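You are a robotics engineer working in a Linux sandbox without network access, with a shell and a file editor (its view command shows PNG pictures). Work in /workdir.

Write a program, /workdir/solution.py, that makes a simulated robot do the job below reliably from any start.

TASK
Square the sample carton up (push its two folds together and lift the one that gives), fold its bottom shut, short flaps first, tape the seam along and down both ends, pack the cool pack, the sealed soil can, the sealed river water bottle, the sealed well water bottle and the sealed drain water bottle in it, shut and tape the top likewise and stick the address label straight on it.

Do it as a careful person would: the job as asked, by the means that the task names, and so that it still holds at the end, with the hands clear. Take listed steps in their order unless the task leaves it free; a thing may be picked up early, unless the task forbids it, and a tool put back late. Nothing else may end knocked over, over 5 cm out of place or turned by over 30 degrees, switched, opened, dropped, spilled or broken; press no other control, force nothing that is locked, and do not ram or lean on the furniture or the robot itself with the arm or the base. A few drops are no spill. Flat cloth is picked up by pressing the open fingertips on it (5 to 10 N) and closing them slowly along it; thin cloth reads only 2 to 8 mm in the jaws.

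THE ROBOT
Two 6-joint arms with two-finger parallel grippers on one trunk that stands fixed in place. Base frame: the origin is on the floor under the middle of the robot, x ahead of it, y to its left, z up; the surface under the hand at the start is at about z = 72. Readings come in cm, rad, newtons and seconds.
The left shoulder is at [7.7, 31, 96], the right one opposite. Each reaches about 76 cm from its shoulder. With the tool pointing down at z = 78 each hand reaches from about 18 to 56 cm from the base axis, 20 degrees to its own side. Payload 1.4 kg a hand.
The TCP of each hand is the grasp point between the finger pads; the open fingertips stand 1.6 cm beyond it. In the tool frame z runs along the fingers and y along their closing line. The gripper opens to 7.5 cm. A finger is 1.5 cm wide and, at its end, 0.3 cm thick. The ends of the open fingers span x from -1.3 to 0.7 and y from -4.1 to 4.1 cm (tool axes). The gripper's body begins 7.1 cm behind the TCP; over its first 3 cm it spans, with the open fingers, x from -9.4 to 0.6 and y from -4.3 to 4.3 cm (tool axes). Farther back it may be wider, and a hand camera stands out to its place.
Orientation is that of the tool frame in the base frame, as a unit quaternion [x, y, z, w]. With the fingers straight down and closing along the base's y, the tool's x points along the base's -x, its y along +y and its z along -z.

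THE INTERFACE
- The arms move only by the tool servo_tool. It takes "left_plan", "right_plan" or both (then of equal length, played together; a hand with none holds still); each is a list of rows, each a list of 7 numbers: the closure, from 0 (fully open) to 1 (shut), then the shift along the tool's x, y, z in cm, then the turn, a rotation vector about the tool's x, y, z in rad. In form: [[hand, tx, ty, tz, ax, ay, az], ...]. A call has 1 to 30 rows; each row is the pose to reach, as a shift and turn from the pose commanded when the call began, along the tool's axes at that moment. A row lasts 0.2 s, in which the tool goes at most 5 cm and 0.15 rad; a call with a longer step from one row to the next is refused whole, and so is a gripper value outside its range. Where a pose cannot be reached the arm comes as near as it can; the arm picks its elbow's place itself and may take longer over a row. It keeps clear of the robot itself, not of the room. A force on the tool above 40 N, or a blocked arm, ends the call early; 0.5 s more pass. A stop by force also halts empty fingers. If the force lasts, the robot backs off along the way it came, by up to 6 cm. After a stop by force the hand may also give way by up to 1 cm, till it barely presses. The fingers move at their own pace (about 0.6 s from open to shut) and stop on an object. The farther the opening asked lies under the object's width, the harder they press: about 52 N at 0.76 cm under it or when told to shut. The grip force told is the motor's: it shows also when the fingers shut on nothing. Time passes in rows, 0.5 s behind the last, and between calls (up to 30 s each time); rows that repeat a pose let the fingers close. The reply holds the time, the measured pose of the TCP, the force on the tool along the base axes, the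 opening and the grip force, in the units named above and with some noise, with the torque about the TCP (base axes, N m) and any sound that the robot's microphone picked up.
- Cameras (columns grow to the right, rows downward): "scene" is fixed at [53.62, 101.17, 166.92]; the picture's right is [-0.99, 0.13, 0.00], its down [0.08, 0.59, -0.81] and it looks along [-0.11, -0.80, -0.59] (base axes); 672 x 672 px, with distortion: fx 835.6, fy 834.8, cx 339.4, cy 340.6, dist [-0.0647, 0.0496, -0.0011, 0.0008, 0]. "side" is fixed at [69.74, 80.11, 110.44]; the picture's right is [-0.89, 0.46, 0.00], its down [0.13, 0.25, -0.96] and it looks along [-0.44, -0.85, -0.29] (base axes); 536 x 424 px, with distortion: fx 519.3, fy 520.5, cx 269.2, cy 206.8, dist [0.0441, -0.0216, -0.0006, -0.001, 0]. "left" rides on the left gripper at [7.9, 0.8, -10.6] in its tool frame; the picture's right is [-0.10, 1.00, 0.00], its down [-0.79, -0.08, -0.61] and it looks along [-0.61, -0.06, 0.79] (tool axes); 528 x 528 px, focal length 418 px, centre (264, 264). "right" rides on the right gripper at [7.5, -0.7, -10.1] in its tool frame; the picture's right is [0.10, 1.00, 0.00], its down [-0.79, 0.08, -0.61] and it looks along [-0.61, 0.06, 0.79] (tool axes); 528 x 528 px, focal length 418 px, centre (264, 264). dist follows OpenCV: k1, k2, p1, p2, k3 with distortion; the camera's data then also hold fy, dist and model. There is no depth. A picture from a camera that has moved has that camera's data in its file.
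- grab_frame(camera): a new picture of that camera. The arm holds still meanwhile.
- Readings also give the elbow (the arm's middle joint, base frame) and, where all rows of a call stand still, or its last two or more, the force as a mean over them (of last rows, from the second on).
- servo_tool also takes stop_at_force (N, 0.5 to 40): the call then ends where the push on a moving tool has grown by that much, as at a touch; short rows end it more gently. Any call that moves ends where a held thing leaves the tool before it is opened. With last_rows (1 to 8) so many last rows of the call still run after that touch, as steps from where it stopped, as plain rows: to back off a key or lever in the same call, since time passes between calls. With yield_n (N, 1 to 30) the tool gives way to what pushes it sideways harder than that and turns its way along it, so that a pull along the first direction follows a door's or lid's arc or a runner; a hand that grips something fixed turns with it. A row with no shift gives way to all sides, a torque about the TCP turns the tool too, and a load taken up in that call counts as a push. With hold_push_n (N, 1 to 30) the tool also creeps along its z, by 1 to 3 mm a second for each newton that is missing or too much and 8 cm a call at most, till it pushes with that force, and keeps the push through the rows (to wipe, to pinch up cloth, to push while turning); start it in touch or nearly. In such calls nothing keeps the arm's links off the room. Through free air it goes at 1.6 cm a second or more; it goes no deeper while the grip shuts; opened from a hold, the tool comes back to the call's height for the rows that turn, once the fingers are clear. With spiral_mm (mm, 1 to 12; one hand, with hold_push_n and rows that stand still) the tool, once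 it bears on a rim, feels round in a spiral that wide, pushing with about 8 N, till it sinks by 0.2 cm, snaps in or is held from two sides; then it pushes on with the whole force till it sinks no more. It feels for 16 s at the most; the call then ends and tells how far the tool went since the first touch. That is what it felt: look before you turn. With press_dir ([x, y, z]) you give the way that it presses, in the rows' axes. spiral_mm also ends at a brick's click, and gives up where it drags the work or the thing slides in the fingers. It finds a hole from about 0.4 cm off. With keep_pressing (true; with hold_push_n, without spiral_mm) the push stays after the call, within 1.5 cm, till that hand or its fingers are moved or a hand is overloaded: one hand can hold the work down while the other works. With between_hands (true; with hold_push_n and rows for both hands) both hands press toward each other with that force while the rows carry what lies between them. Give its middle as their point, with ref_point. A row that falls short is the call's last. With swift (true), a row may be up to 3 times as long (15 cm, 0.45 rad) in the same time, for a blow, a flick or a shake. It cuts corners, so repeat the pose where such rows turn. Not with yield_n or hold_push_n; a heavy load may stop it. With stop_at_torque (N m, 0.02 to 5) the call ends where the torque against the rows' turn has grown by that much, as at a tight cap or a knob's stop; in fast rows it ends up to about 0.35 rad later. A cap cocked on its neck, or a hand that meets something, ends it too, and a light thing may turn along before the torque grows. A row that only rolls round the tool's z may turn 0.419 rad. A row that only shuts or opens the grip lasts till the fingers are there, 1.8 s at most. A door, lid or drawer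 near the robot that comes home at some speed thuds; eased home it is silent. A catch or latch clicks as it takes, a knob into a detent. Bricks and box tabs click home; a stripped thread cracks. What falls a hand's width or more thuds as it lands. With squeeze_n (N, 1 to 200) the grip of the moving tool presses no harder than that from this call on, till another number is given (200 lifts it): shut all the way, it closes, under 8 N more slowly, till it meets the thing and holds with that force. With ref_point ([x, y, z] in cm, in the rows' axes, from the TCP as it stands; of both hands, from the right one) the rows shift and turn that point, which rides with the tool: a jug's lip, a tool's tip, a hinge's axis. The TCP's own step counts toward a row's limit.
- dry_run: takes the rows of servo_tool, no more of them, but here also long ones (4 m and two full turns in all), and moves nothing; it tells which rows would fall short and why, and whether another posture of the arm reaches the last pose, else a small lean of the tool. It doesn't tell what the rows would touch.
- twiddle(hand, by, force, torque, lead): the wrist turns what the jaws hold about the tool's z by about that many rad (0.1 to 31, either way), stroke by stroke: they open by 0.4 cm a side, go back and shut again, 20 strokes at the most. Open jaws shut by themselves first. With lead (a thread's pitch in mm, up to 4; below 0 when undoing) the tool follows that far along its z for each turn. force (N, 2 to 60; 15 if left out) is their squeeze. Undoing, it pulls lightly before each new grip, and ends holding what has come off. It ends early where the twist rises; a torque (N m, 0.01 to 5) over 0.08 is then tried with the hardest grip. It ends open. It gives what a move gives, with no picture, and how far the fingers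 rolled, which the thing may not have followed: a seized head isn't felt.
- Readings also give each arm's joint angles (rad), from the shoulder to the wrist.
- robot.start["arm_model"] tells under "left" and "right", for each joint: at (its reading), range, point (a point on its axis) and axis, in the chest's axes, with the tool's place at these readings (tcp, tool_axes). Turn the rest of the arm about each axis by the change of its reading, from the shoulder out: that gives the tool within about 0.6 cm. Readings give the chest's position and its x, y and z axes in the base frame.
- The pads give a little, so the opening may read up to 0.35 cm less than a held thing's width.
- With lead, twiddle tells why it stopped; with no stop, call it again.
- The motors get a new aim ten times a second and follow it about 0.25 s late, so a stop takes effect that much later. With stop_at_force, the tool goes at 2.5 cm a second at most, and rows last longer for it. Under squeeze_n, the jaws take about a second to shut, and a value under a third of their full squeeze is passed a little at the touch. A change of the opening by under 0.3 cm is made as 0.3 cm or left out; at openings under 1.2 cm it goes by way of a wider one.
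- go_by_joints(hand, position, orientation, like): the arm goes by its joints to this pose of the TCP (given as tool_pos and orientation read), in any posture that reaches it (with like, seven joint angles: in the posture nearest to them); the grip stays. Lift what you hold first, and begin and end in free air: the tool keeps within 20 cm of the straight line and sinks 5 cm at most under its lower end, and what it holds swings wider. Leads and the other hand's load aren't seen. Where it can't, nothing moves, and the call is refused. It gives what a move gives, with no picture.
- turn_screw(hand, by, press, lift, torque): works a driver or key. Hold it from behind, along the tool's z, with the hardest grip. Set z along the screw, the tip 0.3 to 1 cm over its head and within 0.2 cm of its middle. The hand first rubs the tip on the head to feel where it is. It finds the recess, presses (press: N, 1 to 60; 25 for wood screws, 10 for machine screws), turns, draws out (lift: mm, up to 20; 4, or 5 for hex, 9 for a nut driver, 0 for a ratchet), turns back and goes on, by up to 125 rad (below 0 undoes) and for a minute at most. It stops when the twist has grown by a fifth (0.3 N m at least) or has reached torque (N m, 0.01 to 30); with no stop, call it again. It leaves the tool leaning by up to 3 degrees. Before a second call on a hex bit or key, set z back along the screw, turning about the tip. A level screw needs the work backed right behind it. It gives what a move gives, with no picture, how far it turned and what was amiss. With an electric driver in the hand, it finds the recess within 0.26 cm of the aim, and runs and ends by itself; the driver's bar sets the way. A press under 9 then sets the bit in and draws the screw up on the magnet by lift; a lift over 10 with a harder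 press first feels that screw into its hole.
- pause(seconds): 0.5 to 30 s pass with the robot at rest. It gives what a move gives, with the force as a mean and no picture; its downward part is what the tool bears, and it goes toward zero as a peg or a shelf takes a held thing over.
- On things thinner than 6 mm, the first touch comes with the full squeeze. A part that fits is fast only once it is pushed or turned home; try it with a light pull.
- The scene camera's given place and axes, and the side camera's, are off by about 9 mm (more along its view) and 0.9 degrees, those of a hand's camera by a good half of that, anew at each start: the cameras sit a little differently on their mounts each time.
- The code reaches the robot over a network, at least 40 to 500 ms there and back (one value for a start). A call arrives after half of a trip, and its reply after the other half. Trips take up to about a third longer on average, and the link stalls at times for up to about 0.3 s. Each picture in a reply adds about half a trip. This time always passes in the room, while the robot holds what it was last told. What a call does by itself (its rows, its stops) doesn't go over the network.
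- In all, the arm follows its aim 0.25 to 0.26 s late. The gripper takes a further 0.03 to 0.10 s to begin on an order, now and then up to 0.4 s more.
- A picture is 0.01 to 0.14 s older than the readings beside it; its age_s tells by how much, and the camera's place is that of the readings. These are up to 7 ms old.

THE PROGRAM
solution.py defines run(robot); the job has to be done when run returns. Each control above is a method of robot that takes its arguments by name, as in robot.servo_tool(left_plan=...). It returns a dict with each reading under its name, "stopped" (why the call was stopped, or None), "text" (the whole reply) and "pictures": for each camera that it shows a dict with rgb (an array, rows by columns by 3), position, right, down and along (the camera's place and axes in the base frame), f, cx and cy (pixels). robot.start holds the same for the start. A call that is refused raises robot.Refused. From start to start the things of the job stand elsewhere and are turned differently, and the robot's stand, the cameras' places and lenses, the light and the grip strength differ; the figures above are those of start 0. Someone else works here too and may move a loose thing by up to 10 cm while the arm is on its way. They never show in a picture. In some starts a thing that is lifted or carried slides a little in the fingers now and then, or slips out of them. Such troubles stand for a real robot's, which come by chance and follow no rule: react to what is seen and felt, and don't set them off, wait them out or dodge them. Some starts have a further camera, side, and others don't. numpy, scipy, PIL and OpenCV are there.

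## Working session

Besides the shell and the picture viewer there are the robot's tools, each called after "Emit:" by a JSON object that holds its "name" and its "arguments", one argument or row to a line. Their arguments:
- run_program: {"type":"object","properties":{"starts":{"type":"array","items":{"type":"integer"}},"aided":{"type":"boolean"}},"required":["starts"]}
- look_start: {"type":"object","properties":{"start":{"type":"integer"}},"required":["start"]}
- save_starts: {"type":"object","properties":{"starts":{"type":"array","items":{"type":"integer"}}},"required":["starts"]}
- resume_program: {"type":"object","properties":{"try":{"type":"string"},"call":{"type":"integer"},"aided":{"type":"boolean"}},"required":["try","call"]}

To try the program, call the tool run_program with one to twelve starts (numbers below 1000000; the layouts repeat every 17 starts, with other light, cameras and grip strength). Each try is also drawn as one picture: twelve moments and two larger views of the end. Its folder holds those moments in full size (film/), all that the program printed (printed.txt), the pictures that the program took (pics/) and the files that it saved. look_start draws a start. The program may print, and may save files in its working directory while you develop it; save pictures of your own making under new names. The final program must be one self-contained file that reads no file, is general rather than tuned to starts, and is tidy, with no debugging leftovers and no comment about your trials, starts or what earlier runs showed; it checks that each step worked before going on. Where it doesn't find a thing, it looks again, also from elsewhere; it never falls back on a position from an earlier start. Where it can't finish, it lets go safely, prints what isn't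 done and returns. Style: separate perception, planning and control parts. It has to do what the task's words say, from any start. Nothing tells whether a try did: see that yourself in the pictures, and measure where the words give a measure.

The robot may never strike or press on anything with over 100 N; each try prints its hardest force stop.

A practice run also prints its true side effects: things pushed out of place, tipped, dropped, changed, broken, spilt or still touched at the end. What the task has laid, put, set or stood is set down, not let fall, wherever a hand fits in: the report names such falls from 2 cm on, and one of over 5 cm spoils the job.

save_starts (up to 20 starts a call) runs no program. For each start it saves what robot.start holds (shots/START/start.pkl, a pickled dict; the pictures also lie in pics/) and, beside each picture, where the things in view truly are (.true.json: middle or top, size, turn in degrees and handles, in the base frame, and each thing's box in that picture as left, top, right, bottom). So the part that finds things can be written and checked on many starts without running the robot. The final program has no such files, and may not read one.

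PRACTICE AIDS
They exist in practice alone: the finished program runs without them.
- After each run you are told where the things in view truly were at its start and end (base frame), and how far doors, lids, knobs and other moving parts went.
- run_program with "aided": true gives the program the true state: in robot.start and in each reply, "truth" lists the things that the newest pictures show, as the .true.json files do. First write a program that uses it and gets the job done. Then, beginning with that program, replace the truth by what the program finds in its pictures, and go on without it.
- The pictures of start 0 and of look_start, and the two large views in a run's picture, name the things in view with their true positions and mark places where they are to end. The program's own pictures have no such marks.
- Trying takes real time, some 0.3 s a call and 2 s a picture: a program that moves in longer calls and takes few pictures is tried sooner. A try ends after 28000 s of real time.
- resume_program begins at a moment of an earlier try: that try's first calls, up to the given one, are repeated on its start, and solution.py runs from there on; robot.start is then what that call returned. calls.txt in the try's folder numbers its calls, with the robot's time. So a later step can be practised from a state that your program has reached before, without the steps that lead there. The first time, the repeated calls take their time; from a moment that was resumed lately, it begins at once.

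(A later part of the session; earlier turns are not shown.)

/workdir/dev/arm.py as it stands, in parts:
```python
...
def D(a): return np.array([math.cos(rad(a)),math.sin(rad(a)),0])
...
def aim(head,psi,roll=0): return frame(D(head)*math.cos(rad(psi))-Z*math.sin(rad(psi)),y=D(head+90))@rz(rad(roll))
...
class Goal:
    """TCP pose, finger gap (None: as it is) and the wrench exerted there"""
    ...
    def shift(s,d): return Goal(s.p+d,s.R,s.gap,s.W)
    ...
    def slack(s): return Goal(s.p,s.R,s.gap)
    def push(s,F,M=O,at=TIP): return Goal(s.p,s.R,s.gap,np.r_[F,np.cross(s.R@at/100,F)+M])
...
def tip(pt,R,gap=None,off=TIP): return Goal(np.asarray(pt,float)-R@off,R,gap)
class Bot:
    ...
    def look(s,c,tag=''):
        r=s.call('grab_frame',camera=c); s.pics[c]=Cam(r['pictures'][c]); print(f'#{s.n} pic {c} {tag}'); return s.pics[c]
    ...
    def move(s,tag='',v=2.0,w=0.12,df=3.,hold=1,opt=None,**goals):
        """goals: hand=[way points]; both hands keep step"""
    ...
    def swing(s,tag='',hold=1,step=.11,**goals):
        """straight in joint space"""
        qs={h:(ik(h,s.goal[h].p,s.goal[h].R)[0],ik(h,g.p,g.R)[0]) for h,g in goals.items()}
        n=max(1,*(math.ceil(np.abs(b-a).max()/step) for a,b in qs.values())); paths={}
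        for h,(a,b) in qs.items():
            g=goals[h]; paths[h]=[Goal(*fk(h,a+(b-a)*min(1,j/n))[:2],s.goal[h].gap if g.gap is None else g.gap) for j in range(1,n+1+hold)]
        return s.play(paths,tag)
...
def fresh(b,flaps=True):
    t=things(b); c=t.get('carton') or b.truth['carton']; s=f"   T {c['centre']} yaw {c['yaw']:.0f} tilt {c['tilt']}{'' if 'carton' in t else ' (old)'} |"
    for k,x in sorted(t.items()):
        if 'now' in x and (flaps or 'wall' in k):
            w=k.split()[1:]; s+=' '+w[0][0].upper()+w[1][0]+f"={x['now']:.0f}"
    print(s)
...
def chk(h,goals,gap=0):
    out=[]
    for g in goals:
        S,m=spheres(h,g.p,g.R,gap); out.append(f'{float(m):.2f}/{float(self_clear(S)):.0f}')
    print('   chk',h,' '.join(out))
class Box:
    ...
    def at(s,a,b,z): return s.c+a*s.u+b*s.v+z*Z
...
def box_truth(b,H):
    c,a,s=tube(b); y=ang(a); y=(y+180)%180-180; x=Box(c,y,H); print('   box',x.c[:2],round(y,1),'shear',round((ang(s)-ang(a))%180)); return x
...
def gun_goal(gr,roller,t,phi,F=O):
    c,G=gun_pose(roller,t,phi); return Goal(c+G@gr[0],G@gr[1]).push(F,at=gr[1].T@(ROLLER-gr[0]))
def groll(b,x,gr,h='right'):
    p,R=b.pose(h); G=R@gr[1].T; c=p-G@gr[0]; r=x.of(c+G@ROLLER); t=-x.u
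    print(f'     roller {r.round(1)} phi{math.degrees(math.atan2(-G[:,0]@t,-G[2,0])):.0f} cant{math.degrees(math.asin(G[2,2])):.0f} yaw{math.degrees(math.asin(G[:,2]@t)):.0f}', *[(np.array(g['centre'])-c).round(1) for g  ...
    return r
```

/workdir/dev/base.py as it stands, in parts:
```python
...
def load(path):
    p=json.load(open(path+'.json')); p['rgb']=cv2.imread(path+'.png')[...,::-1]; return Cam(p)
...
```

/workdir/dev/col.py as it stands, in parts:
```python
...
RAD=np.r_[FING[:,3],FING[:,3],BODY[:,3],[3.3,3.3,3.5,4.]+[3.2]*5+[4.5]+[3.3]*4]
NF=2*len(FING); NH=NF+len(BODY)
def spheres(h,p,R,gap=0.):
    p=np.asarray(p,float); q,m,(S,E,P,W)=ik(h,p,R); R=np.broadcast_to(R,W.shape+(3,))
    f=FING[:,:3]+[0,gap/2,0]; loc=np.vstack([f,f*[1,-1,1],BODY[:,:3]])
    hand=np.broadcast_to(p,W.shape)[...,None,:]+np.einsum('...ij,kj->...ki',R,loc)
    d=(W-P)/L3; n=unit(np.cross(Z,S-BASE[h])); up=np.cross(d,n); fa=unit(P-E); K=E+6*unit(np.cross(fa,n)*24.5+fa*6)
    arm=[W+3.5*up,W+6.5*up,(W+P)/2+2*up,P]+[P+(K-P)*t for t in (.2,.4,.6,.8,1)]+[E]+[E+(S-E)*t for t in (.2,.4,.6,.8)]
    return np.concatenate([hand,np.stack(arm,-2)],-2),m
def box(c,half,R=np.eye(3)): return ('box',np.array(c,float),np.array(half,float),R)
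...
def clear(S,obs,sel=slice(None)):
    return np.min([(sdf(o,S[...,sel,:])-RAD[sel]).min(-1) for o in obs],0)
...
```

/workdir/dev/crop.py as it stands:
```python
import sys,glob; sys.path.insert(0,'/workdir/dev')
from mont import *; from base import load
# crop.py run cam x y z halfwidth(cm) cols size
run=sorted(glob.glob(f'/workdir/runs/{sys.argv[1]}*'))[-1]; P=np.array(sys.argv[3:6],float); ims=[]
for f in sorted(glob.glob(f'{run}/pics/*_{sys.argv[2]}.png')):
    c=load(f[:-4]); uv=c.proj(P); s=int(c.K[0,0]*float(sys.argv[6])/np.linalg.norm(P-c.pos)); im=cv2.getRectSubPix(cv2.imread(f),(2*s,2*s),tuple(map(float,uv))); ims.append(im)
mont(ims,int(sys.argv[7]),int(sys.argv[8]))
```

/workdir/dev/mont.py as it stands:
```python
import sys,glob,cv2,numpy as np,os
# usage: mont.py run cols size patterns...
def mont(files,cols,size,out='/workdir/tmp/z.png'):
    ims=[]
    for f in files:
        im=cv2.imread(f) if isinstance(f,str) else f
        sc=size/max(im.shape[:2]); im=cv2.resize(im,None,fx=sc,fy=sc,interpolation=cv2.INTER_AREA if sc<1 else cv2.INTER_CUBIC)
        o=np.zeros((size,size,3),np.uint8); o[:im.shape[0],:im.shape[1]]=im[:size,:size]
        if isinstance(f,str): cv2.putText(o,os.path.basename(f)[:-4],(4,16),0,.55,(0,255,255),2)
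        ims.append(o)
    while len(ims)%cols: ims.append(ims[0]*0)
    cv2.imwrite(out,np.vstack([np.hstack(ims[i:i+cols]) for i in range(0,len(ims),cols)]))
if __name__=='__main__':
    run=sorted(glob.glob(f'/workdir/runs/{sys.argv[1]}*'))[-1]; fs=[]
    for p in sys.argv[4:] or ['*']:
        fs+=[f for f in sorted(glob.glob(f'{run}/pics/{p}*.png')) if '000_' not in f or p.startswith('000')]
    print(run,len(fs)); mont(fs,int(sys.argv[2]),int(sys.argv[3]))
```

View /workdir/tmp/z.png

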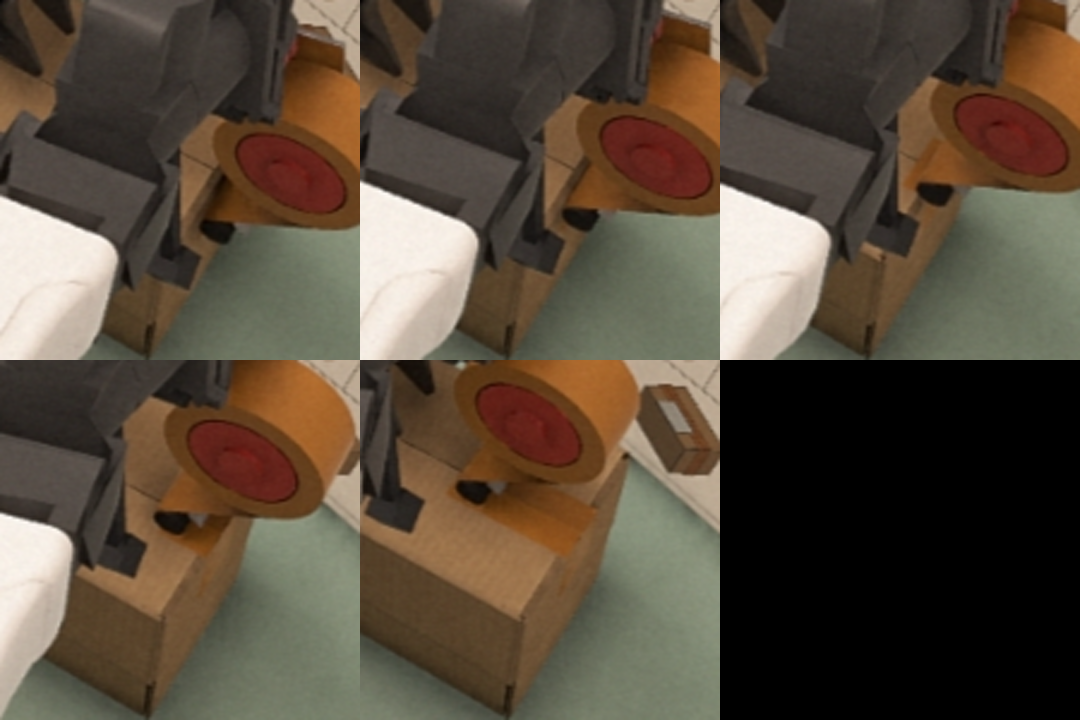

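```bash
cd /workdir
cat >> dev/arm.py <<'E'
GUN=np.array([[x,-1.7,0,1.9] for x in (-14,-11,-8,-5)]+[[3.3+3.2*math.cos(a),.9+3.2*math.sin(a),z,2.3] for a in np.arange(8)*math.pi/4 for z in (-1,1)]+[[x,y,z,1.5] for x,y in ((14.15,-5.05),(12.8,-3.2),(10.5,-3)) for z in (-1.6,1.6)])
def gun_spheres(gr,g): G=g.R@gr[1].T; return g.p-G@gr[0]+GUN[:,:3]@G.T
def gap_between(A,ra,B,rb): return (np.linalg.norm(A[...,:,None,:]-B[...,None,:,:],axis=-1)-ra[:,None]-rb).min((-1,-2))
E
cat > tmp/s.py <<'E'
import sys; sys.path.insert(0,'/workdir/dev')
from arm import *
st=pickle.load(open('/workdir/runs/040_start7/state/170.pkl','rb')); gr=st['mem']['gr']
for x in (st['mem']['box'],Box([40,-20],-60,18.1),Box([40,-20],-45,18.1),Box([42,-10],-65,10.3)):
  t=-x.u; H=x.H
  for ph in (55,45):
    gs=[gun_goal(gr,x.at(a,0,H+z),t,phi) for a,z,phi in ((3,1.2,10),(-3,1.2,20),(-8,1.2,35),(-12.7,1.2,ph),(-12.7,-5,ph),(-12.7,-5,15))]
    P=np.vstack([np.vstack([spheres('right',g.p,g.R,2.2)[0],gun_spheres(gr,g)]) for g in gs]); r=np.tile(np.r_[RAD,GUN[:,3]],len(gs))
    print('R',[round(float(spheres('right',g.p,g.R)[1]),2) for g in gs])
    out=[]
    for a in (-9,-4,1,6):
      for hd in range(-90,1,15):
        for ps in (20,35,50,65):
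          for ro in (-90,-45,0,45,90):
            g=tip(x.at(a,6.3,H+.3),aim(x.yaw+hd,ps,ro)); S,m=spheres('left',g.p,g.R)
            if m<.12: continue
            c=gap_between(S[4:],RAD[4:],P,r); bx=clear(S,[box(x.at(0,0,H/2),[11.5,8,H/2],rz(rad(x.yaw)))],slice(NF,None))
            out.append((round(min(c,bx+1),1),a,hd,ps,ro,round(float(m),2)))
    print(ph,sorted(out)[::-1][:5])
E
python3 tmp/s.py
```

```text
R [1.04, 0.74, 0.49, 0.17, 0.28, 0.64]
55 [(np.float64(-1.9), -9, 0, 35, 0, 0.81), (np.float64(-3.2), -9, -15, 20, 45, 0.35), (np.float64(-3.3), -9, 0, 35, 45, 0.64), (np.float64(-3.4), -9, -15, 65, 45, 0.27), (np.float64(-3.4), -9, -15, 50, 45, 0.24)]
R [1.04, 0.74, 0.49, 0.31, 0.35, 0.64]
45 [(np.float64(-2.3), -9, -15, 20, -90, 0.36), (np.float64(-3.1), -9, -15, 35, -90, 0.61), (np.float64(-3.4), -9, 0, 20, -45, 0.56), (np.float64(-3.4), -9, -15, 20, 45, 0.35), (np.float64(-3.6), -9, 0, 20, -90, 0.53)]
R [0.85, 0.76, 0.76, 0.43, 0.43, 0.59]
55 [(np.float64(3.1), -4, -45, 20, 0, 0.45), (np.float64(3.1), -9, -45, 20, 0, 0.41), (np.float64(3.1), -9, -45, 20, -45, 0.4), (np.float64(3.1), -9, -45, 20, -90, 0.38), (np.float64(3.0), -4, -30, 20, -45, 0.64)]
R [0.85, 0.76, 0.76, 0.54, 0.54, 0.59]
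45 [(np.float64(3.2), -9, -60, 20, 0, 0.26), (np.float64(3.1), -4, -45, 20, 0, 0.45), (np.float64(3.1), -4, -45, 20, -45, 0.43), (np.float64(3.1), -4, -45, 20, -90, 0.36), (np.float64(3.1), -9, -45, 20, 0, 0.41)]
R [0.81, 0.73, 0.6, 0.53, 0.36, 0.48]
55 [(np.float64(3.6), 1, -60, 20, 0, 0.44), (np.float64(3.5), 6, -45, 20, -45, 0.24), (np.float64(3.5), 6, -45, 20, -90, 0.22), (np.float64(3.5), 1, -45, 20, -90, 0.64), (np.float64(3.5), 1, -60, 20, -45, 0.16)]
R [0.81, 0.73, 0.6, 0.59, 0.38, 0.48]
45 [(np.float64(3.6), 1, -60, 20, 0, 0.44), (np.float64(3.5), 6, -45, 20, -45, 0.24), (np.float64(3.5), 6, -45, 20, -90, 0.22), (np.float64(3.5), 1, -45, 20, -90, 0.64), (np.float64(3.5), 1, -60, 20, -45, 0.16)]
R [0.68, 0.75, 0.66, 0.39, 0.39, 0.77]
55 [(np.float64(2.9), -9, -30, 20, -45, 0.38), (np.float64(2.4), -9, -30, 35, -45, 0.63), (np.float64(2.0), -9, -15, 20, -45, 0.56), (np.float64(1.5), -4, -30, 20, 0, 0.44), (np.float64(1.5), -9, -30, 20, 0, 0.39)]
R [0.68, 0.75, 0.66, 0.48, 0.48, 0.77]
45 [(np.float64(3.0), -9, -30, 20, -45, 0.38), (np.float64(2.9), -9, -30, 35, -45, 0.63), (np.float64(2.4), -9, -30, 20, -90, 0.36), (np.float64(1.8), -9, -30, 50, -45, 0.81), (np.float64(1.6), -9, -15, 35, -45, 0.77)]
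```

```bash
cd /workdir; cat > tmp/s.py <<'E'
import sys; sys.path.insert(0,'/workdir/dev')
from arm import *
st=pickle.load(open('/workdir/runs/040_start7/state/170.pkl','rb')); gr=st['mem']['gr']
for x in (st['mem']['box'],):
  t=-x.u; H=x.H
  for ph in (45,):
    gs=[gun_goal(gr,x.at(a,0,H+z),t,phi) for a,z,phi in ((3,1.2,10),(-3,1.2,20),(-8,1.2,35),(-12.7,1.2,ph),(-12.7,-5,ph),(-12.7,-5,15))]
    P=np.vstack([np.vstack([spheres('right',g.p,g.R,2.2)[0],gun_spheres(gr,g)]) for g in gs]); r=np.tile(np.r_[RAD,GUN[:,3]],len(gs))
    out=[]
    for a in (-10.5,-7,-4,1):
      for hd in range(-40,21,5):
        for ps in (10,15,20,28,35,50):
          for ro in (-110,-90,-60,-30,0,30,60):
            g=tip(x.at(a,7,H+.3),aim(x.yaw+hd,ps,ro)); S,m=spheres('left',g.p,g.R)
            if m<.1: continue
            d=np.linalg.norm(S[4:,None]-P,axis=-1)-RAD[4:,None]-r; i,j=np.unravel_index(d.argmin(),d.shape); bx=clear(S,[box(x.at(0,0,H/2),[11.5,8,H/2],rz(rad(x.yaw)))],slice(NF,None))
            out.append((round(float(min(d.min(),bx+1)),1),a,hd,ps,ro,round(float(m),2),int(i+4-NH),int(j%(len(r)//6)-len(RAD))))
    print(ph,sorted(out)[::-1][:6])
E
python3 tmp/s.py
```

```text
45 [(-1.4, -10.5, -10, 15, -110, 0.3, 10, -13), (-1.5, -10.5, -5, 10, -90, 0.31, 7, 0), (-1.7, -10.5, -5, 15, -110, 0.36, 6, 0), (-1.7, -10.5, -10, 10, -90, 0.24, 7, 0), (-1.8, -10.5, 0, 10, -90, 0.39, 5, 0), (-1.8, -10.5, -20, 10, -30, 0.15, 10, -13)]
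```

```bash
cd /workdir; cat > dev/exp.py <<'E'
from arm import *
def main(b):
    x=b.mem['box']; u,v=x.u,x.v; H=x.H; gr=b.mem['gr']; t=-u
    T=lambda a,z,phi,F=O: gun_goal(gr,x.at(a,0,z-.7),t,phi,F)
    def go(*ps,pic=0,v=.4):
        b.move(right=list(ps),v=v,df=1.5,hold=2); groll(b,x,gr); fresh(b)
        if pic: b.look('side')
    L=b.goal['left'].slack(); b.move(left=[L,L.shift(5*Z),L.shift(5*Z-14*u)]); fresh(b); b.swing(left=Goal([15,60,105],aim(70,60)))
    go(T(-3,19.7,20,-5*Z),T(-9,19.7,40,-5*Z),pic=1,v=.8)
    go(T(-11.5,19.7,45,-3*Z),pic=1)
    go(T(-12.5,19.2,45,-1*Z),T(-13,18,45),pic=1)
    go(T(-12.9,15.5,45),T(-12.7,13,45),pic=1)
    for phi in (35,25,15,5): go(T(-13,13,phi),pic=1)
    go(T(-18,12,5),pic=1)
E
echo "040 170" > dev/resume.txt; python3 dev/dry.py | grep -v "^     "
```

```text
resumed 040 170 t 298.1 298.1
dry done
```

Emit:
{"name": "resume_program", "arguments": {
  "try": "040_start7",
  "call": 170,
  "aided": true
}}

```text
start 7: the program ran to its end; ended at 343 s after 20 calls; force stops 0; side effects: pk gun is still touched; picture: runs/041_start7/film.png
truly, at the start (base frame, cm): sample carton middle [36.3, 14.1, 72.2], turned -70.0 degrees; cool pack middle [31.0, 35.9, 73.2], turned -28.0 degrees; sample carton inside top [32.1, 12.6, 80.3], turned -70.0 degrees; sealed soil can middle [43.6, 46.7, 73.6], turned -84.0 degrees; sealed river water bottle middle [56.0, 19.3, 75.8], turned 133.0 degrees; sealed well water bottle middle [48.2, 33.5, 75.8], turned 167.0 degrees; sealed drain water bottle middle [55.4, 54.7, 75.8], turned 44.0 degrees; address label middle [58.8, 42.0, 79.5], turned -82.0 degrees; red tape gun middle [44.2, -27.6, 74.9], turned 10.0 degrees; sample carton right bottom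 flap middle [34.6, -7.2, 72.5], turned to -0.0 degrees (shut 90.0, open 0.0); sample carton back bottom flap middle [33.1, -4.0, 73.1], turned to 0.0 degrees (shut 90.0, open 0.0); sample carton right wall middle [42.9, -4.3, 72.5], turned to 2.0 degrees (shut 90.0, open 0.0); sample carton back wall middle [41.7, -1.0, 73.1], turned to 178.0 degrees (shut 90.0, open 0.0)
truly, at the end (base frame, cm): sample carton middle [35.2, -9.4, 85.1], turned -71.0 degrees; cool pack middle [31.0, 35.9, 73.2], turned -28.0 degrees; sample carton inside top [42.9, -6.7, 89.6], turned -71.0 degrees; sealed soil can middle [43.6, 46.7, 73.6], turned -84.0 degrees; sealed river water bottle middle [56.0, 19.3, 75.8], turned 133.0 degrees; sealed well water bottle middle [48.2, 33.5, 75.8], turned 167.0 degrees; sealed drain water bottle middle [55.4, 54.7, 75.8], turned 44.0 degrees; address label middle [58.8, 42.0, 79.5], turned -82.0 degrees; red tape gun middle [36.6, 10.1, 97.8], turned -51.0 degrees; sample carton left bottom flap middle [40.3, 0.5, 89.8], turned to 89.7 degrees (shut 90.0, open 0.0); sample carton left wall middle [39.0, 4.3, 85.1], turned to 89.9 degrees (shut 90.0, open 0.0); sample carton back bottom flap middle [46.8, -5.3, 90.2], turned to 89.9 degrees (shut 90.0, open 0.0); sample carton front bottom flap middle [39.0, -8.0, 90.2], turned to 89.7 degrees (shut 90.0, open 0.0); sample carton left top flap middle [39.0, 4.4, 76.4], turned to -1.0 degrees (shut 90.0, open 0.0); sample carton back wall middle [50.6, -3.9, 85.1], turned to 90.1 degrees (shut 90.0, open 0.0); sample carton right bottom flap middle [45.4, -13.9, 89.8], turned to 89.7 degrees (shut 90.0, open 0.0)
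truly, parts that move: sample carton right bottom flap turns from 90 (shut) to 0 (open) degrees: -0 at the start, -0 to 90 on the way, 89.7 at the end; sample carton back bottom flap turns from 90 (shut) to 0 (open) degrees: 0 at the start, 0 to 90.3 on the way, 89.9 at the end; sample carton right wall turns from 90 (shut) to 0 (open) degrees: 2 at the start, 2 to 89.9 on the way, 89.9 at the end; sample carton back wall turns from 90 (shut) to 0 (open) degrees: 178 at the start, 90.1 to 178 on the way, 90.1 at the end; sample carton left bottom flap turns from 90 (shut) to 0 (open) degrees: 90 at the start, 89.7 to 90 on the way, 89.7 at the end; sample carton front bottom flap turns from 90 (shut) to 0 (open) degrees: 89.6 at the start, 89.6 to 89.7 on the way, 89.7 at the end; sample carton left wall turns from 90 (shut) to 0 (open) degrees: 89.9 at the start, 89.9 to 89.9 on the way, 89.9 at the end; sample carton left top flap turns from 90 (shut) to 0 (open) degrees: -1.1 at the start, -1.1 to -1 on the way, -1 at the end
```

```bash
cd /workdir; dev/lg | grep -v pic; python3 dev/crop.py 0 side 38 7 89 15 3 380
```

```text
/workdir/runs/041_start7
resumed 040 170 t 298.1 298.3
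#171  L p38,15,96 e0.0,0.1,0.1 a0 F2,-0,1 g4.2 
   T [33.7, -6.1, 85.1] yaw -72 tilt 90 | Bb=90 Bw=90 Fb=90 Lb=90 Lt=-1 Lw=90 Rb=90
#172  L p15,60,105 e0.1,-0.1,0.3 a1 F0,0,-2 g4.2 
#173  R p36,14,108 e0.1,-0.7,0.3 a2 F-1,-5,0 g2.2  heard: rip, rip, rip, rip
     roller [-7.7 -0.4 19.7] phi42 cant0 yaw1 [-0.4  0.2 -0.2]
   T [33.8, -6.1, 85.1] yaw -72 tilt 90 | Bb=90 Bw=90 Fb=90 Lb=90 Lt=-1 Lw=90 Rb=90
#175  R p35,18,107 e0.1,-0.4,0.4 a2 F-1,-6,-2 g2.2  heard: rip
     roller [-10.5  -0.2  19.8] phi47 cant0 yaw0 [-0.3  0.3 -0.3]
   T [33.8, -6.1, 85.1] yaw -72 tilt 90 | Bb=90 Bw=90 Fb=90 Lb=90 Lt=-1 Lw=90 Rb=90
#177  R p35,19,106 e-0.0,-0.2,0.7 a1 F0,1,-3 g2.2 
     roller [-13.1   0.   17.8] phi44 cant-1 yaw0 [-0.3  0.3 -0.4]
   T [33.9, -6.2, 85.1] yaw -72 tilt 90 | Bb=90 Bw=90 Fb=90 Lb=90 Lt=-1 Lw=90 Rb=90
#179  R p35,19,101 e-0.2,-0.2,0.4 a1 F-0,-0,-3 g2.2 
     roller [-12.7  -0.2  12.6] phi45 cant-1 yaw1 [-0.4  0.3 -0.3]
   T [33.9, -6.2, 85.1] yaw -72 tilt 90 | Bb=90 Bw=90 Fb=90 Lb=90 Lt=-1 Lw=90 Rb=90
#181  R p36,17,101 e0.1,0.2,-0.5 a1 F1,4,-4 g2.2 
     roller [-13.3   0.2  11.7] phi34 cant-0 yaw0 [-0.6  0.5 -0.4]
   T [34.0, -6.3, 85.1] yaw -72 tilt 90 | Bb=90 Bw=90 Fb=90 Lb=90 Lt=-1 Lw=90 Rb=90
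#183  R p37,14,103 e0.1,0.3,-0.3 a1 F1,4,-4 g2.2 
     roller [-13.5   0.2  12. ] phi24 cant-0 yaw-0 [-0.6  0.6 -0.2]
   T [34.3, -7.3, 85.1] yaw -72 tilt 90 | Bb=90 Bw=90 Fb=90 Lb=90 Lt=-1 Lw=90 Rb=90
#185  R p38,11,104 e0.1,0.6,0.2 a1 F1,4,-3 g2.2 
     roller [-14.    0.5  12.4] phi14 cant-1 yaw-0 [-0.6  0.5 -0.1]
   T [34.6, -8.1, 85.1] yaw -71 tilt 90 | Bb=90 Bw=90 Fb=90 Lb=90 Lt=-1 Lw=90 Rb=90
#187  R p39,8,104 e0.0,0.6,0.7 a2 F1,5,-2 g2.2 
     roller [-14.2   0.6  13. ] phi3 cant-1 yaw-0 [-0.6  0.6  0.2]
   T [35.2, -9.4, 85.1] yaw -71 tilt 90 | Bb=90 Bw=90 Fb=90 Lb=90 Lt=-1 Lw=90 Rb=90
#189  R p37,12,103 e-0.0,-0.1,-0.0 a0 F-1,-4,-5 g2.2  heard: snap
     roller [-18.   -0.   11.3] phi5 cant-0 yaw-0 [-0.4  0.4  0. ]
   T [35.2, -9.4, 85.1] yaw -71 tilt 90 | Bb=90 Bw=90 Fb=90 Lb=90 Lt=-1 Lw=90 Rb=90
```

View /workdir/tmp/z.png

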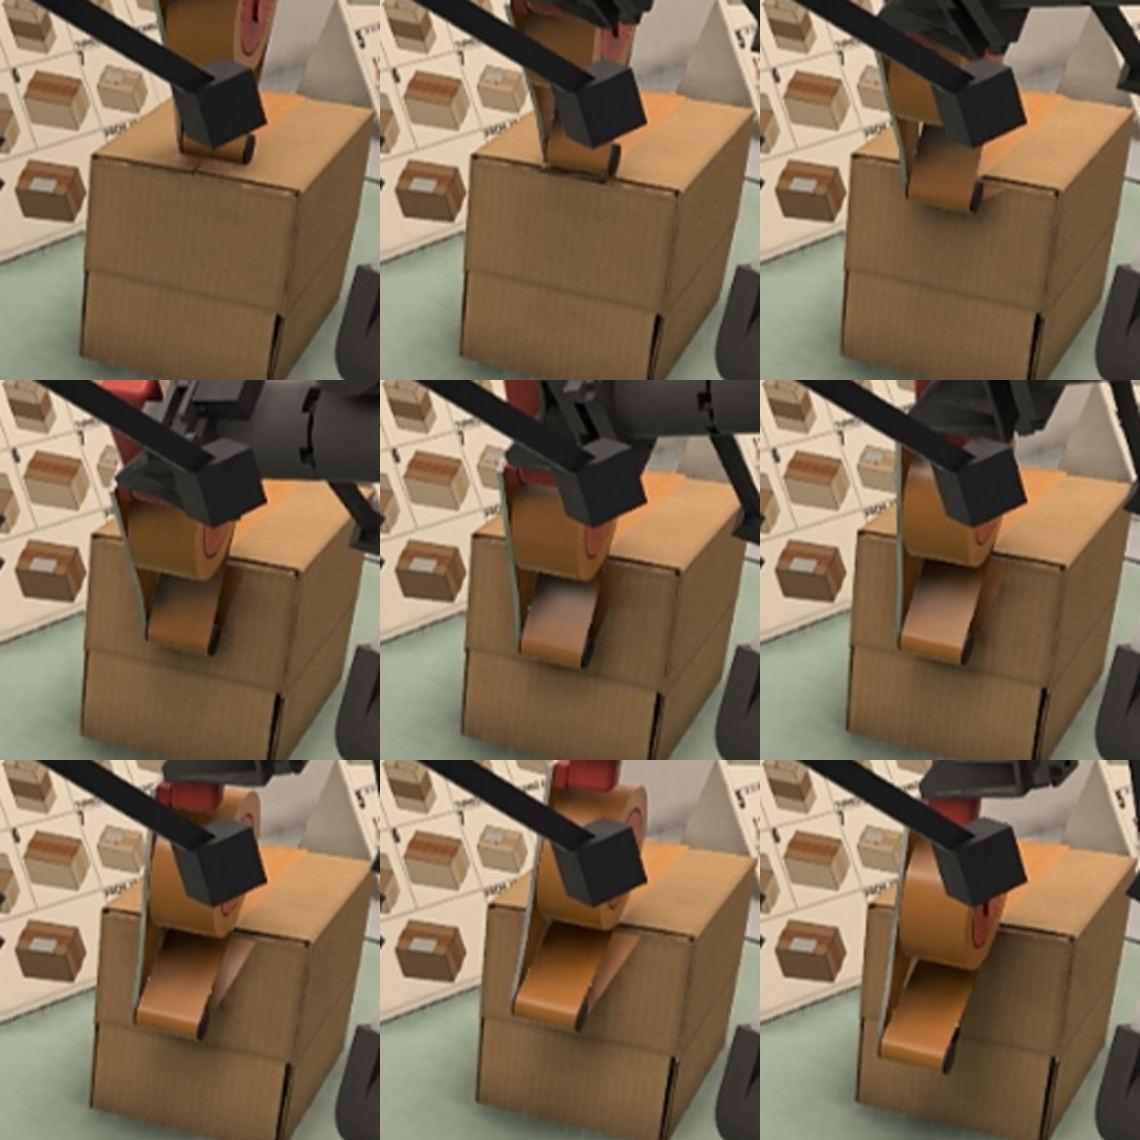

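```bash
cd /workdir; cat > dev/exp.py <<'E'
from arm import *
def main(b):
    x=b.mem['box']; u,v=x.u,x.v; H=x.H; gr=b.mem['gr']; t=-u
    L=b.goal['left'].slack(); b.move(left=[L,L.shift(5*Z)]); 
    piv=x.at(3.8,0,0)
    def B(d): return Box(piv-3.8*D(x.yaw+d),x.yaw+d,H)
    P=lambda y,s,z,F=O: tip(y.at(-9,8.4+s,z),aim(x.yaw-25,45),0).push(F)
    b.move(left=[P(x,3,23),P(x,3,15),P(x,0,15)])
    b.move(left=[P(B(d),0,15,-2*B(d).v) for d in (0,8,16,24)],right=[gun_goal(gr,B(d).at(3.8,0,19),-B(d).u,10,-4*Z) for d in (0,8,16,24)],v=.5); fresh(b)
    y=B(24); b.move(left=[P(y,2,15),P(y,2,22)]); b.look('side')
    x=b.mem['box']=box_truth(b,18.1); u,v=x.u,x.v; t=-u; groll(b,x,gr)
    gs=[gun_goal(gr,x.at(a,0,H+z),t,phi) for a,z,phi in ((3,1.2,10),(-3,1.2,20),(-8,1.2,35),(-12.7,1.2,45),(-12.7,-5,45),(-12.7,-5,15))]; chk('right',gs)
    Q=np.vstack([np.vstack([spheres('right',g.p,g.R,2.2)[0],gun_spheres(gr,g)]) for g in gs]); r=np.tile(np.r_[RAD,GUN[:,3]],len(gs)); out=[]
    for a in (-9,-4,1):
      for hd in range(-75,1,15):
        for ps in (25,35,50):
          for ro in (-45,0,45):
            g=tip(x.at(a,6.3,H+.3),aim(x.yaw+hd,ps,ro),0); S,m=spheres('left',g.p,g.R)
            bx=clear(S,[box(x.at(0,0,H/2),[11.5,8,H/2],rz(rad(x.yaw)))],slice(NF,None))
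            if m>.2: out.append((round(float(min(gap_between(S[4:],RAD[4:],Q,r),bx+1)),1),a,hd,ps,ro,g))
    best=max(out,key=lambda o:o[:5]); print(best[:5]); g=best[5]
    b.move(left=[g.shift(4*Z),g,g.push(-15*Z)]); fresh(b)
    T=lambda a,z,phi,F=O: gun_goal(gr,x.at(a,0,z),t,phi,F)
    def go(*ps,pic=0,v=.4):
        b.move(right=list(ps),v=v,df=1.5,hold=2); groll(b,x,gr); fresh(b)
        if pic: b.look('side')
    go(T(-3,19.5,20,-5*Z+t),T(-9,19.7,40,-5*Z+t),T(-11.5,19.7,45,-4*Z+t),v=.8)
    go(T(-12.5,19.2,48,-3*Z+2*u),T(-13,18,50,3*u-Z),pic=1)
    go(T(-13,15.5,50,4*u-Z),T(-13,14,50,4*u-Z),pic=1)
    for phi in (40,30,20): go(T(-13,14,phi,4*u),pic=1)
    go(T(-13,14,20),T(-16,14,20),pic=1)
    go(T(-24,22,20),pic=1,v=1)
E
python3 dev/dry.py | grep -v "^     "
```

```text
resumed 040 170 t 298.1 298.1
   box [41.2  -3.75] -72.1 shear 90
   chk right 1.05/13 0.75/13 0.49/12 0.33/11 0.36/10 0.65/13
(-3.2, -9, -30, 25, 0)
  WARN #177  {'pair': -2.5}
  WARN #179  {'pair': -2.9}
  WARN #181  {'pair': -4.1}
  WARN #183  {'pair': -4.0}
  WARN #185  {'pair': -1.6}
  WARN #191  {'rik': -1.2, 'pair': -3.8}
dry done
```

Emit:
{"name": "resume_program", "arguments": {
  "try": "040_start7",
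  "call": 170,
  "aided": true
}}

```text
start 7: the program ran to its end; ended at 346 s after 22 calls; force stops 0; side effects: pk carton back bottom is still touched; pk gun is still touched; picture: runs/042_start7/film.png
truly, at the start (base frame, cm): sample carton middle [36.3, 14.1, 72.2], turned -70.0 degrees; cool pack middle [31.0, 35.9, 73.2], turned -28.0 degrees; sample carton inside top [32.1, 12.6, 80.3], turned -70.0 degrees; sealed soil can middle [43.6, 46.7, 73.6], turned -84.0 degrees; sealed river water bottle middle [56.0, 19.3, 75.8], turned 133.0 degrees; sealed well water bottle middle [48.2, 33.5, 75.8], turned 167.0 degrees; sealed drain water bottle middle [55.4, 54.7, 75.8], turned 44.0 degrees; address label middle [58.8, 42.0, 79.5], turned -82.0 degrees; red tape gun middle [44.2, -27.6, 74.9], turned 10.0 degrees; sample carton right bottom flap middle [34.6, -7.2, 72.5], turned to -0.0 degrees (shut 90.0, open 0.0); sample carton back bottom flap middle [33.1, -4.0, 73.1], turned to 0.0 degrees (shut 90.0, open 0.0); sample carton right wall middle [42.9, -4.3, 72.5], turned to 2.0 degrees (shut 90.0, open 0.0); sample carton back wall middle [41.7, -1.0, 73.1], turned to 178.0 degrees (shut 90.0, open 0.0)
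truly, at the end (base frame, cm): sample carton middle [32.5, -9.9, 85.2], turned -51.0 degrees; cool pack middle [31.0, 35.9, 73.2], turned -28.0 degrees; sample carton inside top [38.9, -4.7, 89.6], turned -51.0 degrees; sealed soil can middle [43.6, 46.7, 73.6], turned -84.0 degrees; sealed river water bottle middle [56.0, 19.3, 75.8], turned 133.0 degrees; sealed well water bottle middle [48.2, 33.5, 75.8], turned 167.0 degrees; sealed drain water bottle middle [55.4, 54.7, 75.8], turned 44.0 degrees; address label middle [58.8, 42.0, 79.5], turned -82.0 degrees; sample carton left bottom flap middle [34.2, 1.2, 89.8], turned to 89.9 degrees (shut 90.0, open 0.0); red tape gun middle [26.0, 11.9, 104.2], turned -49.0 degrees; sample carton left wall middle [31.6, 4.4, 85.1], turned to 89.9 degrees (shut 90.0, open 0.0); sample carton back bottom flap middle [42.1, -2.2, 90.2], turned to 90.2 degrees (shut 90.0, open 0.0); sample carton back wall middle [45.3, 0.4, 85.1], turned to 90.1 degrees (shut 90.0, open 0.0); sample carton front bottom flap middle [35.7, -7.3, 90.2], turned to 89.5 degrees (shut 90.0, open 0.0); sample carton left top flap middle [31.6, 4.4, 76.4], turned to -1.0 degrees (shut 90.0, open 0.0); sample carton back top flap middle [45.3, 0.3, 76.0], turned to 0.3 degrees (shut 90.0, open 0.0)
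truly, parts that move: sample carton right bottom flap turns from 90 (shut) to 0 (open) degrees: -0 at the start, -0 to 90 on the way, 89.9 at the end; sample carton back bottom flap turns from 90 (shut) to 0 (open) degrees: 0 at the start, 0 to 90.3 on the way, 90.2 at the end; sample carton right wall turns from 90 (shut) to 0 (open) degrees: 2 at the start, 2 to 89.9 on the way, 89.9 at the end; sample carton back wall turns from 90 (shut) to 0 (open) degrees: 178 at the start, 90.1 to 178 on the way, 90.1 at the end; sample carton left bottom flap turns from 90 (shut) to 0 (open) degrees: 90 at the start, 89.9 to 90 on the way, 89.9 at the end; sample carton front bottom flap turns from 90 (shut) to 0 (open) degrees: 89.6 at the start, 89.5 to 89.7 on the way, 89.5 at the end; sample carton left wall turns from 90 (shut) to 0 (open) degrees: 89.9 at the start, 89.9 to 89.9 on the way, 89.9 at the end; sample carton left top flap turns from 90 (shut) to 0 (open) degrees: -1.1 at the start, -1.1 to -1 on the way, -1 at the end
```

```bash
cd /workdir; dev/lg | grep -v pic; python3 dev/crop.py 0 side 35 4 87 15 3 380
```

```text
/workdir/runs/042_start7
resumed 040 170 t 298.1 298.3
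#171  L p42,2,96 e-0.1,0.2,-0.3 a0 F-0,0,-0 g4.2 
#172  L p47,8,88 e0.2,0.1,-0.3 a0 F4,1,-1 g0.0 
#173  L p40,9,88 e-0.3,-0.2,-0.1 a1 F5,0,0 g0.0 | R p43,-7,110 e-0.1,0.1,-0.1 a0 F-1,0,-0 g2.2 
   T [31.1, -9.5, 85.1] yaw -56 tilt 90 | Bb=90 Bt=-0 Bw=90 Fb=90 Lb=90 Lt=-1 Lw=90
#174  L p42,10,95 e0.2,0.1,-0.2 a0 F-0,0,-0 g0.0 
   box [37.85 -4.85] -55.8 shear 90
     roller [ 4.5  2.3 18.9] phi10 cant0 yaw-7 [-0.5  0.4  0.8]
   chk right 0.94/13 1.00/13 0.65/10 0.46/6 0.46/6 0.83/12
(3.0, -9, -30, 25, -45)
#176  L p38,8,91 e0.0,0.2,-0.4 a1 F1,-2,15 g0.0 
   T [31.1, -9.5, 85.1] yaw -56 tilt 90 | Bb=90 Bt=-0 Bw=90 Fb=90 Lb=90 Lt=-1 Lw=90
#177  R p28,11,109 e-0.3,0.4,-0.0 a1 F1,-3,0 g2.2  heard: rip, rip, rip
#178  R p25,15,106 e-0.7,1.0,-1.7 a4 F0,-4,-5 g2.2 
     roller [-13.6   0.1  17.5] phi42 cant1 yaw-2 [-0.5  0.5 -0.2]
   T [31.1, -9.4, 85.1] yaw -56 tilt 90 | Bb=90 Bt=-0 Bw=90 Fb=90 Lb=90 Lt=-1 Lw=90
#179  R p24,16,105 e0.3,-0.4,-0.4 a1 F-0,-1,-4 g2.2 
     roller [-12.2  -0.3  17.9] phi51 cant1 yaw0 [-0.7  0.6 -0.3]
   T [31.1, -9.4, 85.1] yaw -56 tilt 90 | Bb=90 Bt=-0 Bw=90 Fb=90 Lb=90 Lt=-1 Lw=90
#181  R p24,16,101 e0.0,-0.5,-0.1 a1 F-2,3,-2 g2.2 
     roller [-12.2  -0.5  14.2] phi51 cant0 yaw1 [-0.7  0.5 -0.3]
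   T [31.1, -9.4, 85.1] yaw -56 tilt 90 | Bb=90 Bt=-0 Bw=90 Fb=90 Lb=90 Lt=-1 Lw=90 Rb=90
#183  R p26,14,102 e0.4,-0.6,-0.8 a3 F-2,4,-5 g2.2  heard: snap, rip, snap
     roller [-11.6  -0.6  13.7] phi43 cant1 yaw1 [-0.8  0.6 -0.3]
   T [32.5, -9.9, 85.1] yaw -51 tilt 90 | Bb=90 Bt=0 Bw=90 Fb=90 Lb=90 Lt=-1 Lw=90
#185  R p27,11,104 e0.1,-0.4,-0.6 a3 F-3,5,-4 g2.2 
     roller [-11.9  -0.6  13.7] phi32 cant1 yaw0 [-0.9  0.7 -0.1]
   T [32.5, -9.9, 85.1] yaw -51 tilt 90 | Bb=90 Bt=0 Bw=90 Fb=90 Lb=90 Lt=-1 Lw=90
#187  R p29,9,105 e-0.0,-0.1,-0.4 a2 F-3,6,-3 g2.2 
     roller [-12.3  -0.4  13.8] phi22 cant1 yaw-0 [-0.9  0.8  0. ]
   T [32.5, -9.9, 85.1] yaw -51 tilt 90 | Bb=90 Bt=0 Bw=90 Fb=90 Lb=90 Lt=-1 Lw=90
#189  R p27,12,105 e-0.2,0.0,-0.2 a0 F-0,-4,-5 g2.2 
     roller [-16.1  -0.1  13.8] phi20 cant-0 yaw-0 [-0.6  0.5 -0.1]
   T [32.5, -9.9, 85.1] yaw -51 tilt 90 | Bb=90 Bt=0 Bw=90 Fb=90 Lb=90 Lt=-1 Lw=90
#191  R p25,14,109 e2.4,-3.8,-4.7 a0 F0,-3,-6 g2.2  right hand out of reach, approached as far as the arm can: row 6 (row 6: the arm would meet the other arm; short by 0.8 cm and 0.0 rad)
ABORTED
```

View /workdir/tmp/z.png

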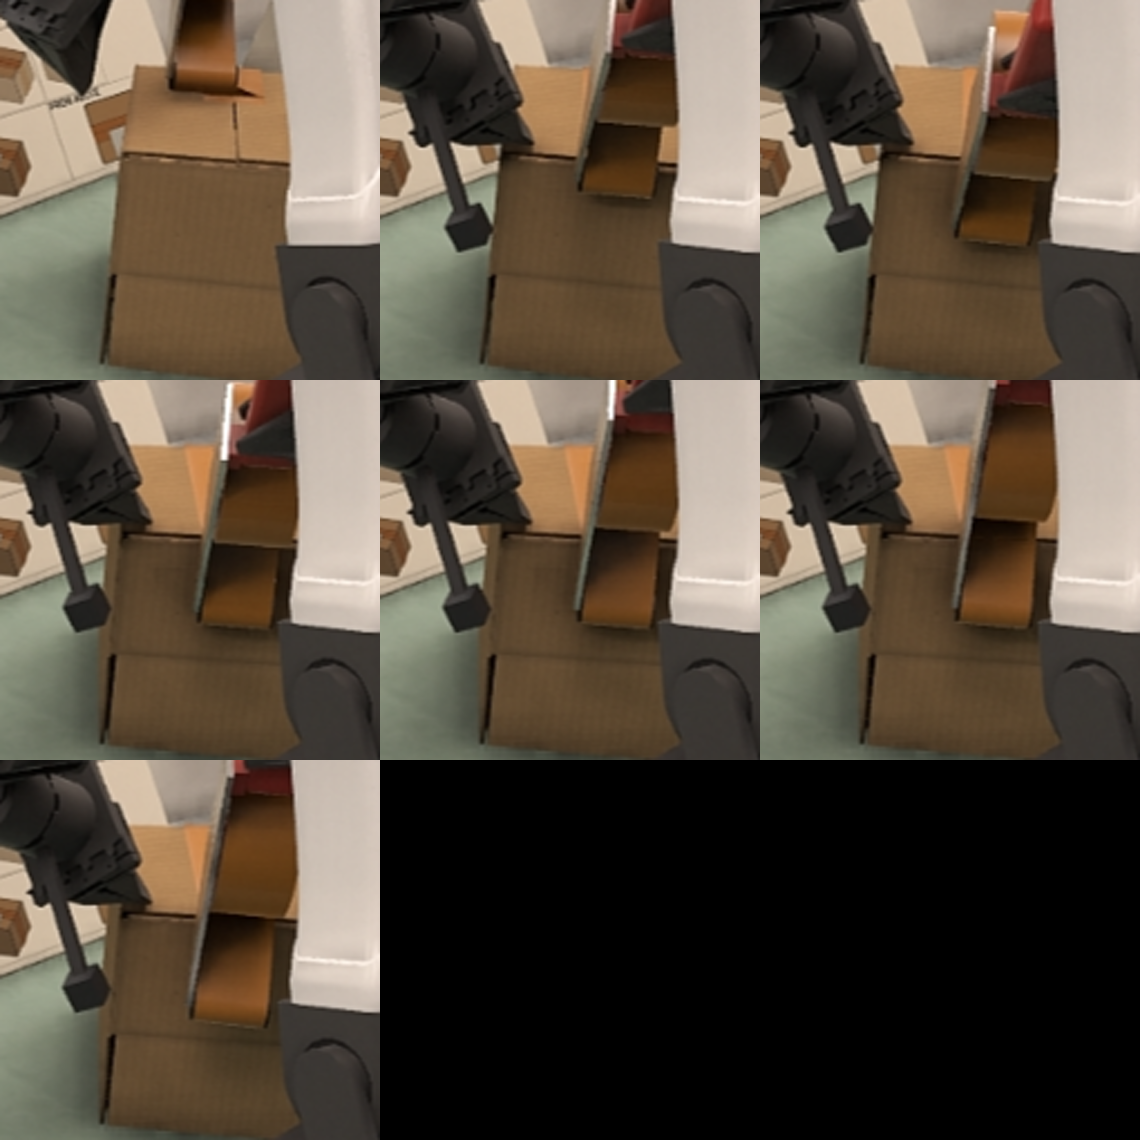

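```bash
cd /workdir; cat > dev/exp.py <<'E'
from arm import *
def main(b):
    x=b.mem['box']; u,v=x.u,x.v; H=x.H; gr=b.mem['gr']; t=-u
    T=lambda a,z,phi,F=O: gun_goal(gr,x.at(a,0,z),t,phi,F)
    b.move(right=[T(-16,25,15),T(15,25,10)]); L=b.goal['left'].slack(); b.move(left=[L,L.shift(6*Z)])
    b.look('side'); b.look('scene')
    b.swing(left=Goal(x.at(-21,0,24),aim(x.yaw,60))); b.look('left')
E
echo "042 190" > dev/resume.txt; python3 dev/dry.py | grep -v "^     "
```

```text
resumed 042 190 t 344.0 344.0
dry done
```

Emit:
{"name": "resume_program", "arguments": {
  "try": "042_start7",
  "call": 190,
  "aided": true
}}

```text
start 7: the program ran to its end; ended at 356 s after 6 calls; force stops 0; side effects: pk gun is still touched; picture: runs/043_start7/film.png
truly, at the start (base frame, cm): sample carton middle [36.3, 14.1, 72.2], turned -70.0 degrees; cool pack middle [31.0, 35.9, 73.2], turned -28.0 degrees; sample carton inside top [32.1, 12.6, 80.3], turned -70.0 degrees; sealed soil can middle [43.6, 46.7, 73.6], turned -84.0 degrees; sealed river water bottle middle [56.0, 19.3, 75.8], turned 133.0 degrees; sealed well water bottle middle [48.2, 33.5, 75.8], turned 167.0 degrees; sealed drain water bottle middle [55.4, 54.7, 75.8], turned 44.0 degrees; address label middle [58.8, 42.0, 79.5], turned -82.0 degrees; red tape gun middle [44.2, -27.6, 74.9], turned 10.0 degrees; sample carton right bottom flap middle [34.6, -7.2, 72.5], turned to -0.0 degrees (shut 90.0, open 0.0); sample carton back bottom flap middle [33.1, -4.0, 73.1], turned to 0.0 degrees (shut 90.0, open 0.0); sample carton right wall middle [42.9, -4.3, 72.5], turned to 2.0 degrees (shut 90.0, open 0.0); sample carton back wall middle [41.7, -1.0, 73.1], turned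 to 178.0 degrees (shut 90.0, open 0.0)
truly, at the end (base frame, cm): sample carton middle [32.5, -9.9, 85.1], turned -51.0 degrees; cool pack middle [31.0, 35.9, 73.2], turned -28.0 degrees; sample carton inside top [38.9, -4.8, 89.6], turned -51.0 degrees; sealed soil can middle [43.6, 46.7, 73.6], turned -84.0 degrees; sealed river water bottle middle [56.0, 19.3, 75.8], turned 133.0 degrees; sealed well water bottle middle [48.2, 33.5, 75.8], turned 167.0 degrees; sealed drain water bottle middle [55.4, 54.7, 75.8], turned 44.0 degrees; address label middle [58.8, 42.0, 79.5], turned -82.0 degrees; red tape gun middle [47.1, -19.5, 112.1], turned -44.0 degrees; sample carton left wall middle [31.6, 4.4, 85.1], turned to 89.9 degrees (shut 90.0, open 0.0); sample carton left bottom flap middle [34.2, 1.2, 89.8], turned to 89.8 degrees (shut 90.0, open 0.0); sample carton left top flap middle [31.6, 4.4, 76.4], turned to -1.0 degrees (shut 90.0, open 0.0); sample carton back bottom flap middle [42.1, -2.2, 90.2], turned to 90.1 degrees (shut 90.0, open 0.0); sample carton front bottom flap middle [35.7, -7.3, 90.2], turned to 89.5 degrees (shut 90.0, open 0.0); sample carton back wall middle [45.3, 0.3, 85.1], turned to 90.1 degrees (shut 90.0, open 0.0); sample carton back top flap middle [45.3, 0.3, 76.0], turned to 0.1 degrees (shut 90.0, open 0.0)
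truly, parts that move: sample carton right bottom flap turns from 90 (shut) to 0 (open) degrees: -0 at the start, -0 to 90 on the way, 89.8 at the end; sample carton back bottom flap turns from 90 (shut) to 0 (open) degrees: 0 at the start, 0 to 90.3 on the way, 90.1 at the end; sample carton right wall turns from 90 (shut) to 0 (open) degrees: 2 at the start, 2 to 89.9 on the way, 89.9 at the end; sample carton back wall turns from 90 (shut) to 0 (open) degrees: 178 at the start, 90.1 to 178 on the way, 90.1 at the end; sample carton left bottom flap turns from 90 (shut) to 0 (open) degrees: 90 at the start, 89.8 to 90 on the way, 89.8 at the end; sample carton front bottom flap turns from 90 (shut) to 0 (open) degrees: 89.6 at the start, 89.5 to 89.7 on the way, 89.5 at the end; sample carton left wall turns from 90 (shut) to 0 (open) degrees: 89.9 at the start, 89.9 to 89.9 on the way, 89.9 at the end; sample carton left top flap turns from 90 (shut) to 0 (open) degrees: -1.1 at the start, -1.1 to -1 on the way, -1 at the end
```

```bash
cd /workdir; dev/lg | grep -v pic; python3 dev/mont.py 0 2 560
```

```text
/workdir/runs/043_start7
resumed 042 190 t 344.0 344.2
#191  R p47,-17,116 e-0.1,-0.3,-0.5 a1 F-1,1,-6 g2.2 
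#192  L p38,8,97 e-0.1,0.2,-0.1 a1 F-0,-0,-1 g0.0 
#195  L p26,12,96 e0.1,-0.1,0.0 a0 F3,-1,1 g0.0 
/workdir/runs/043_start7 4
```

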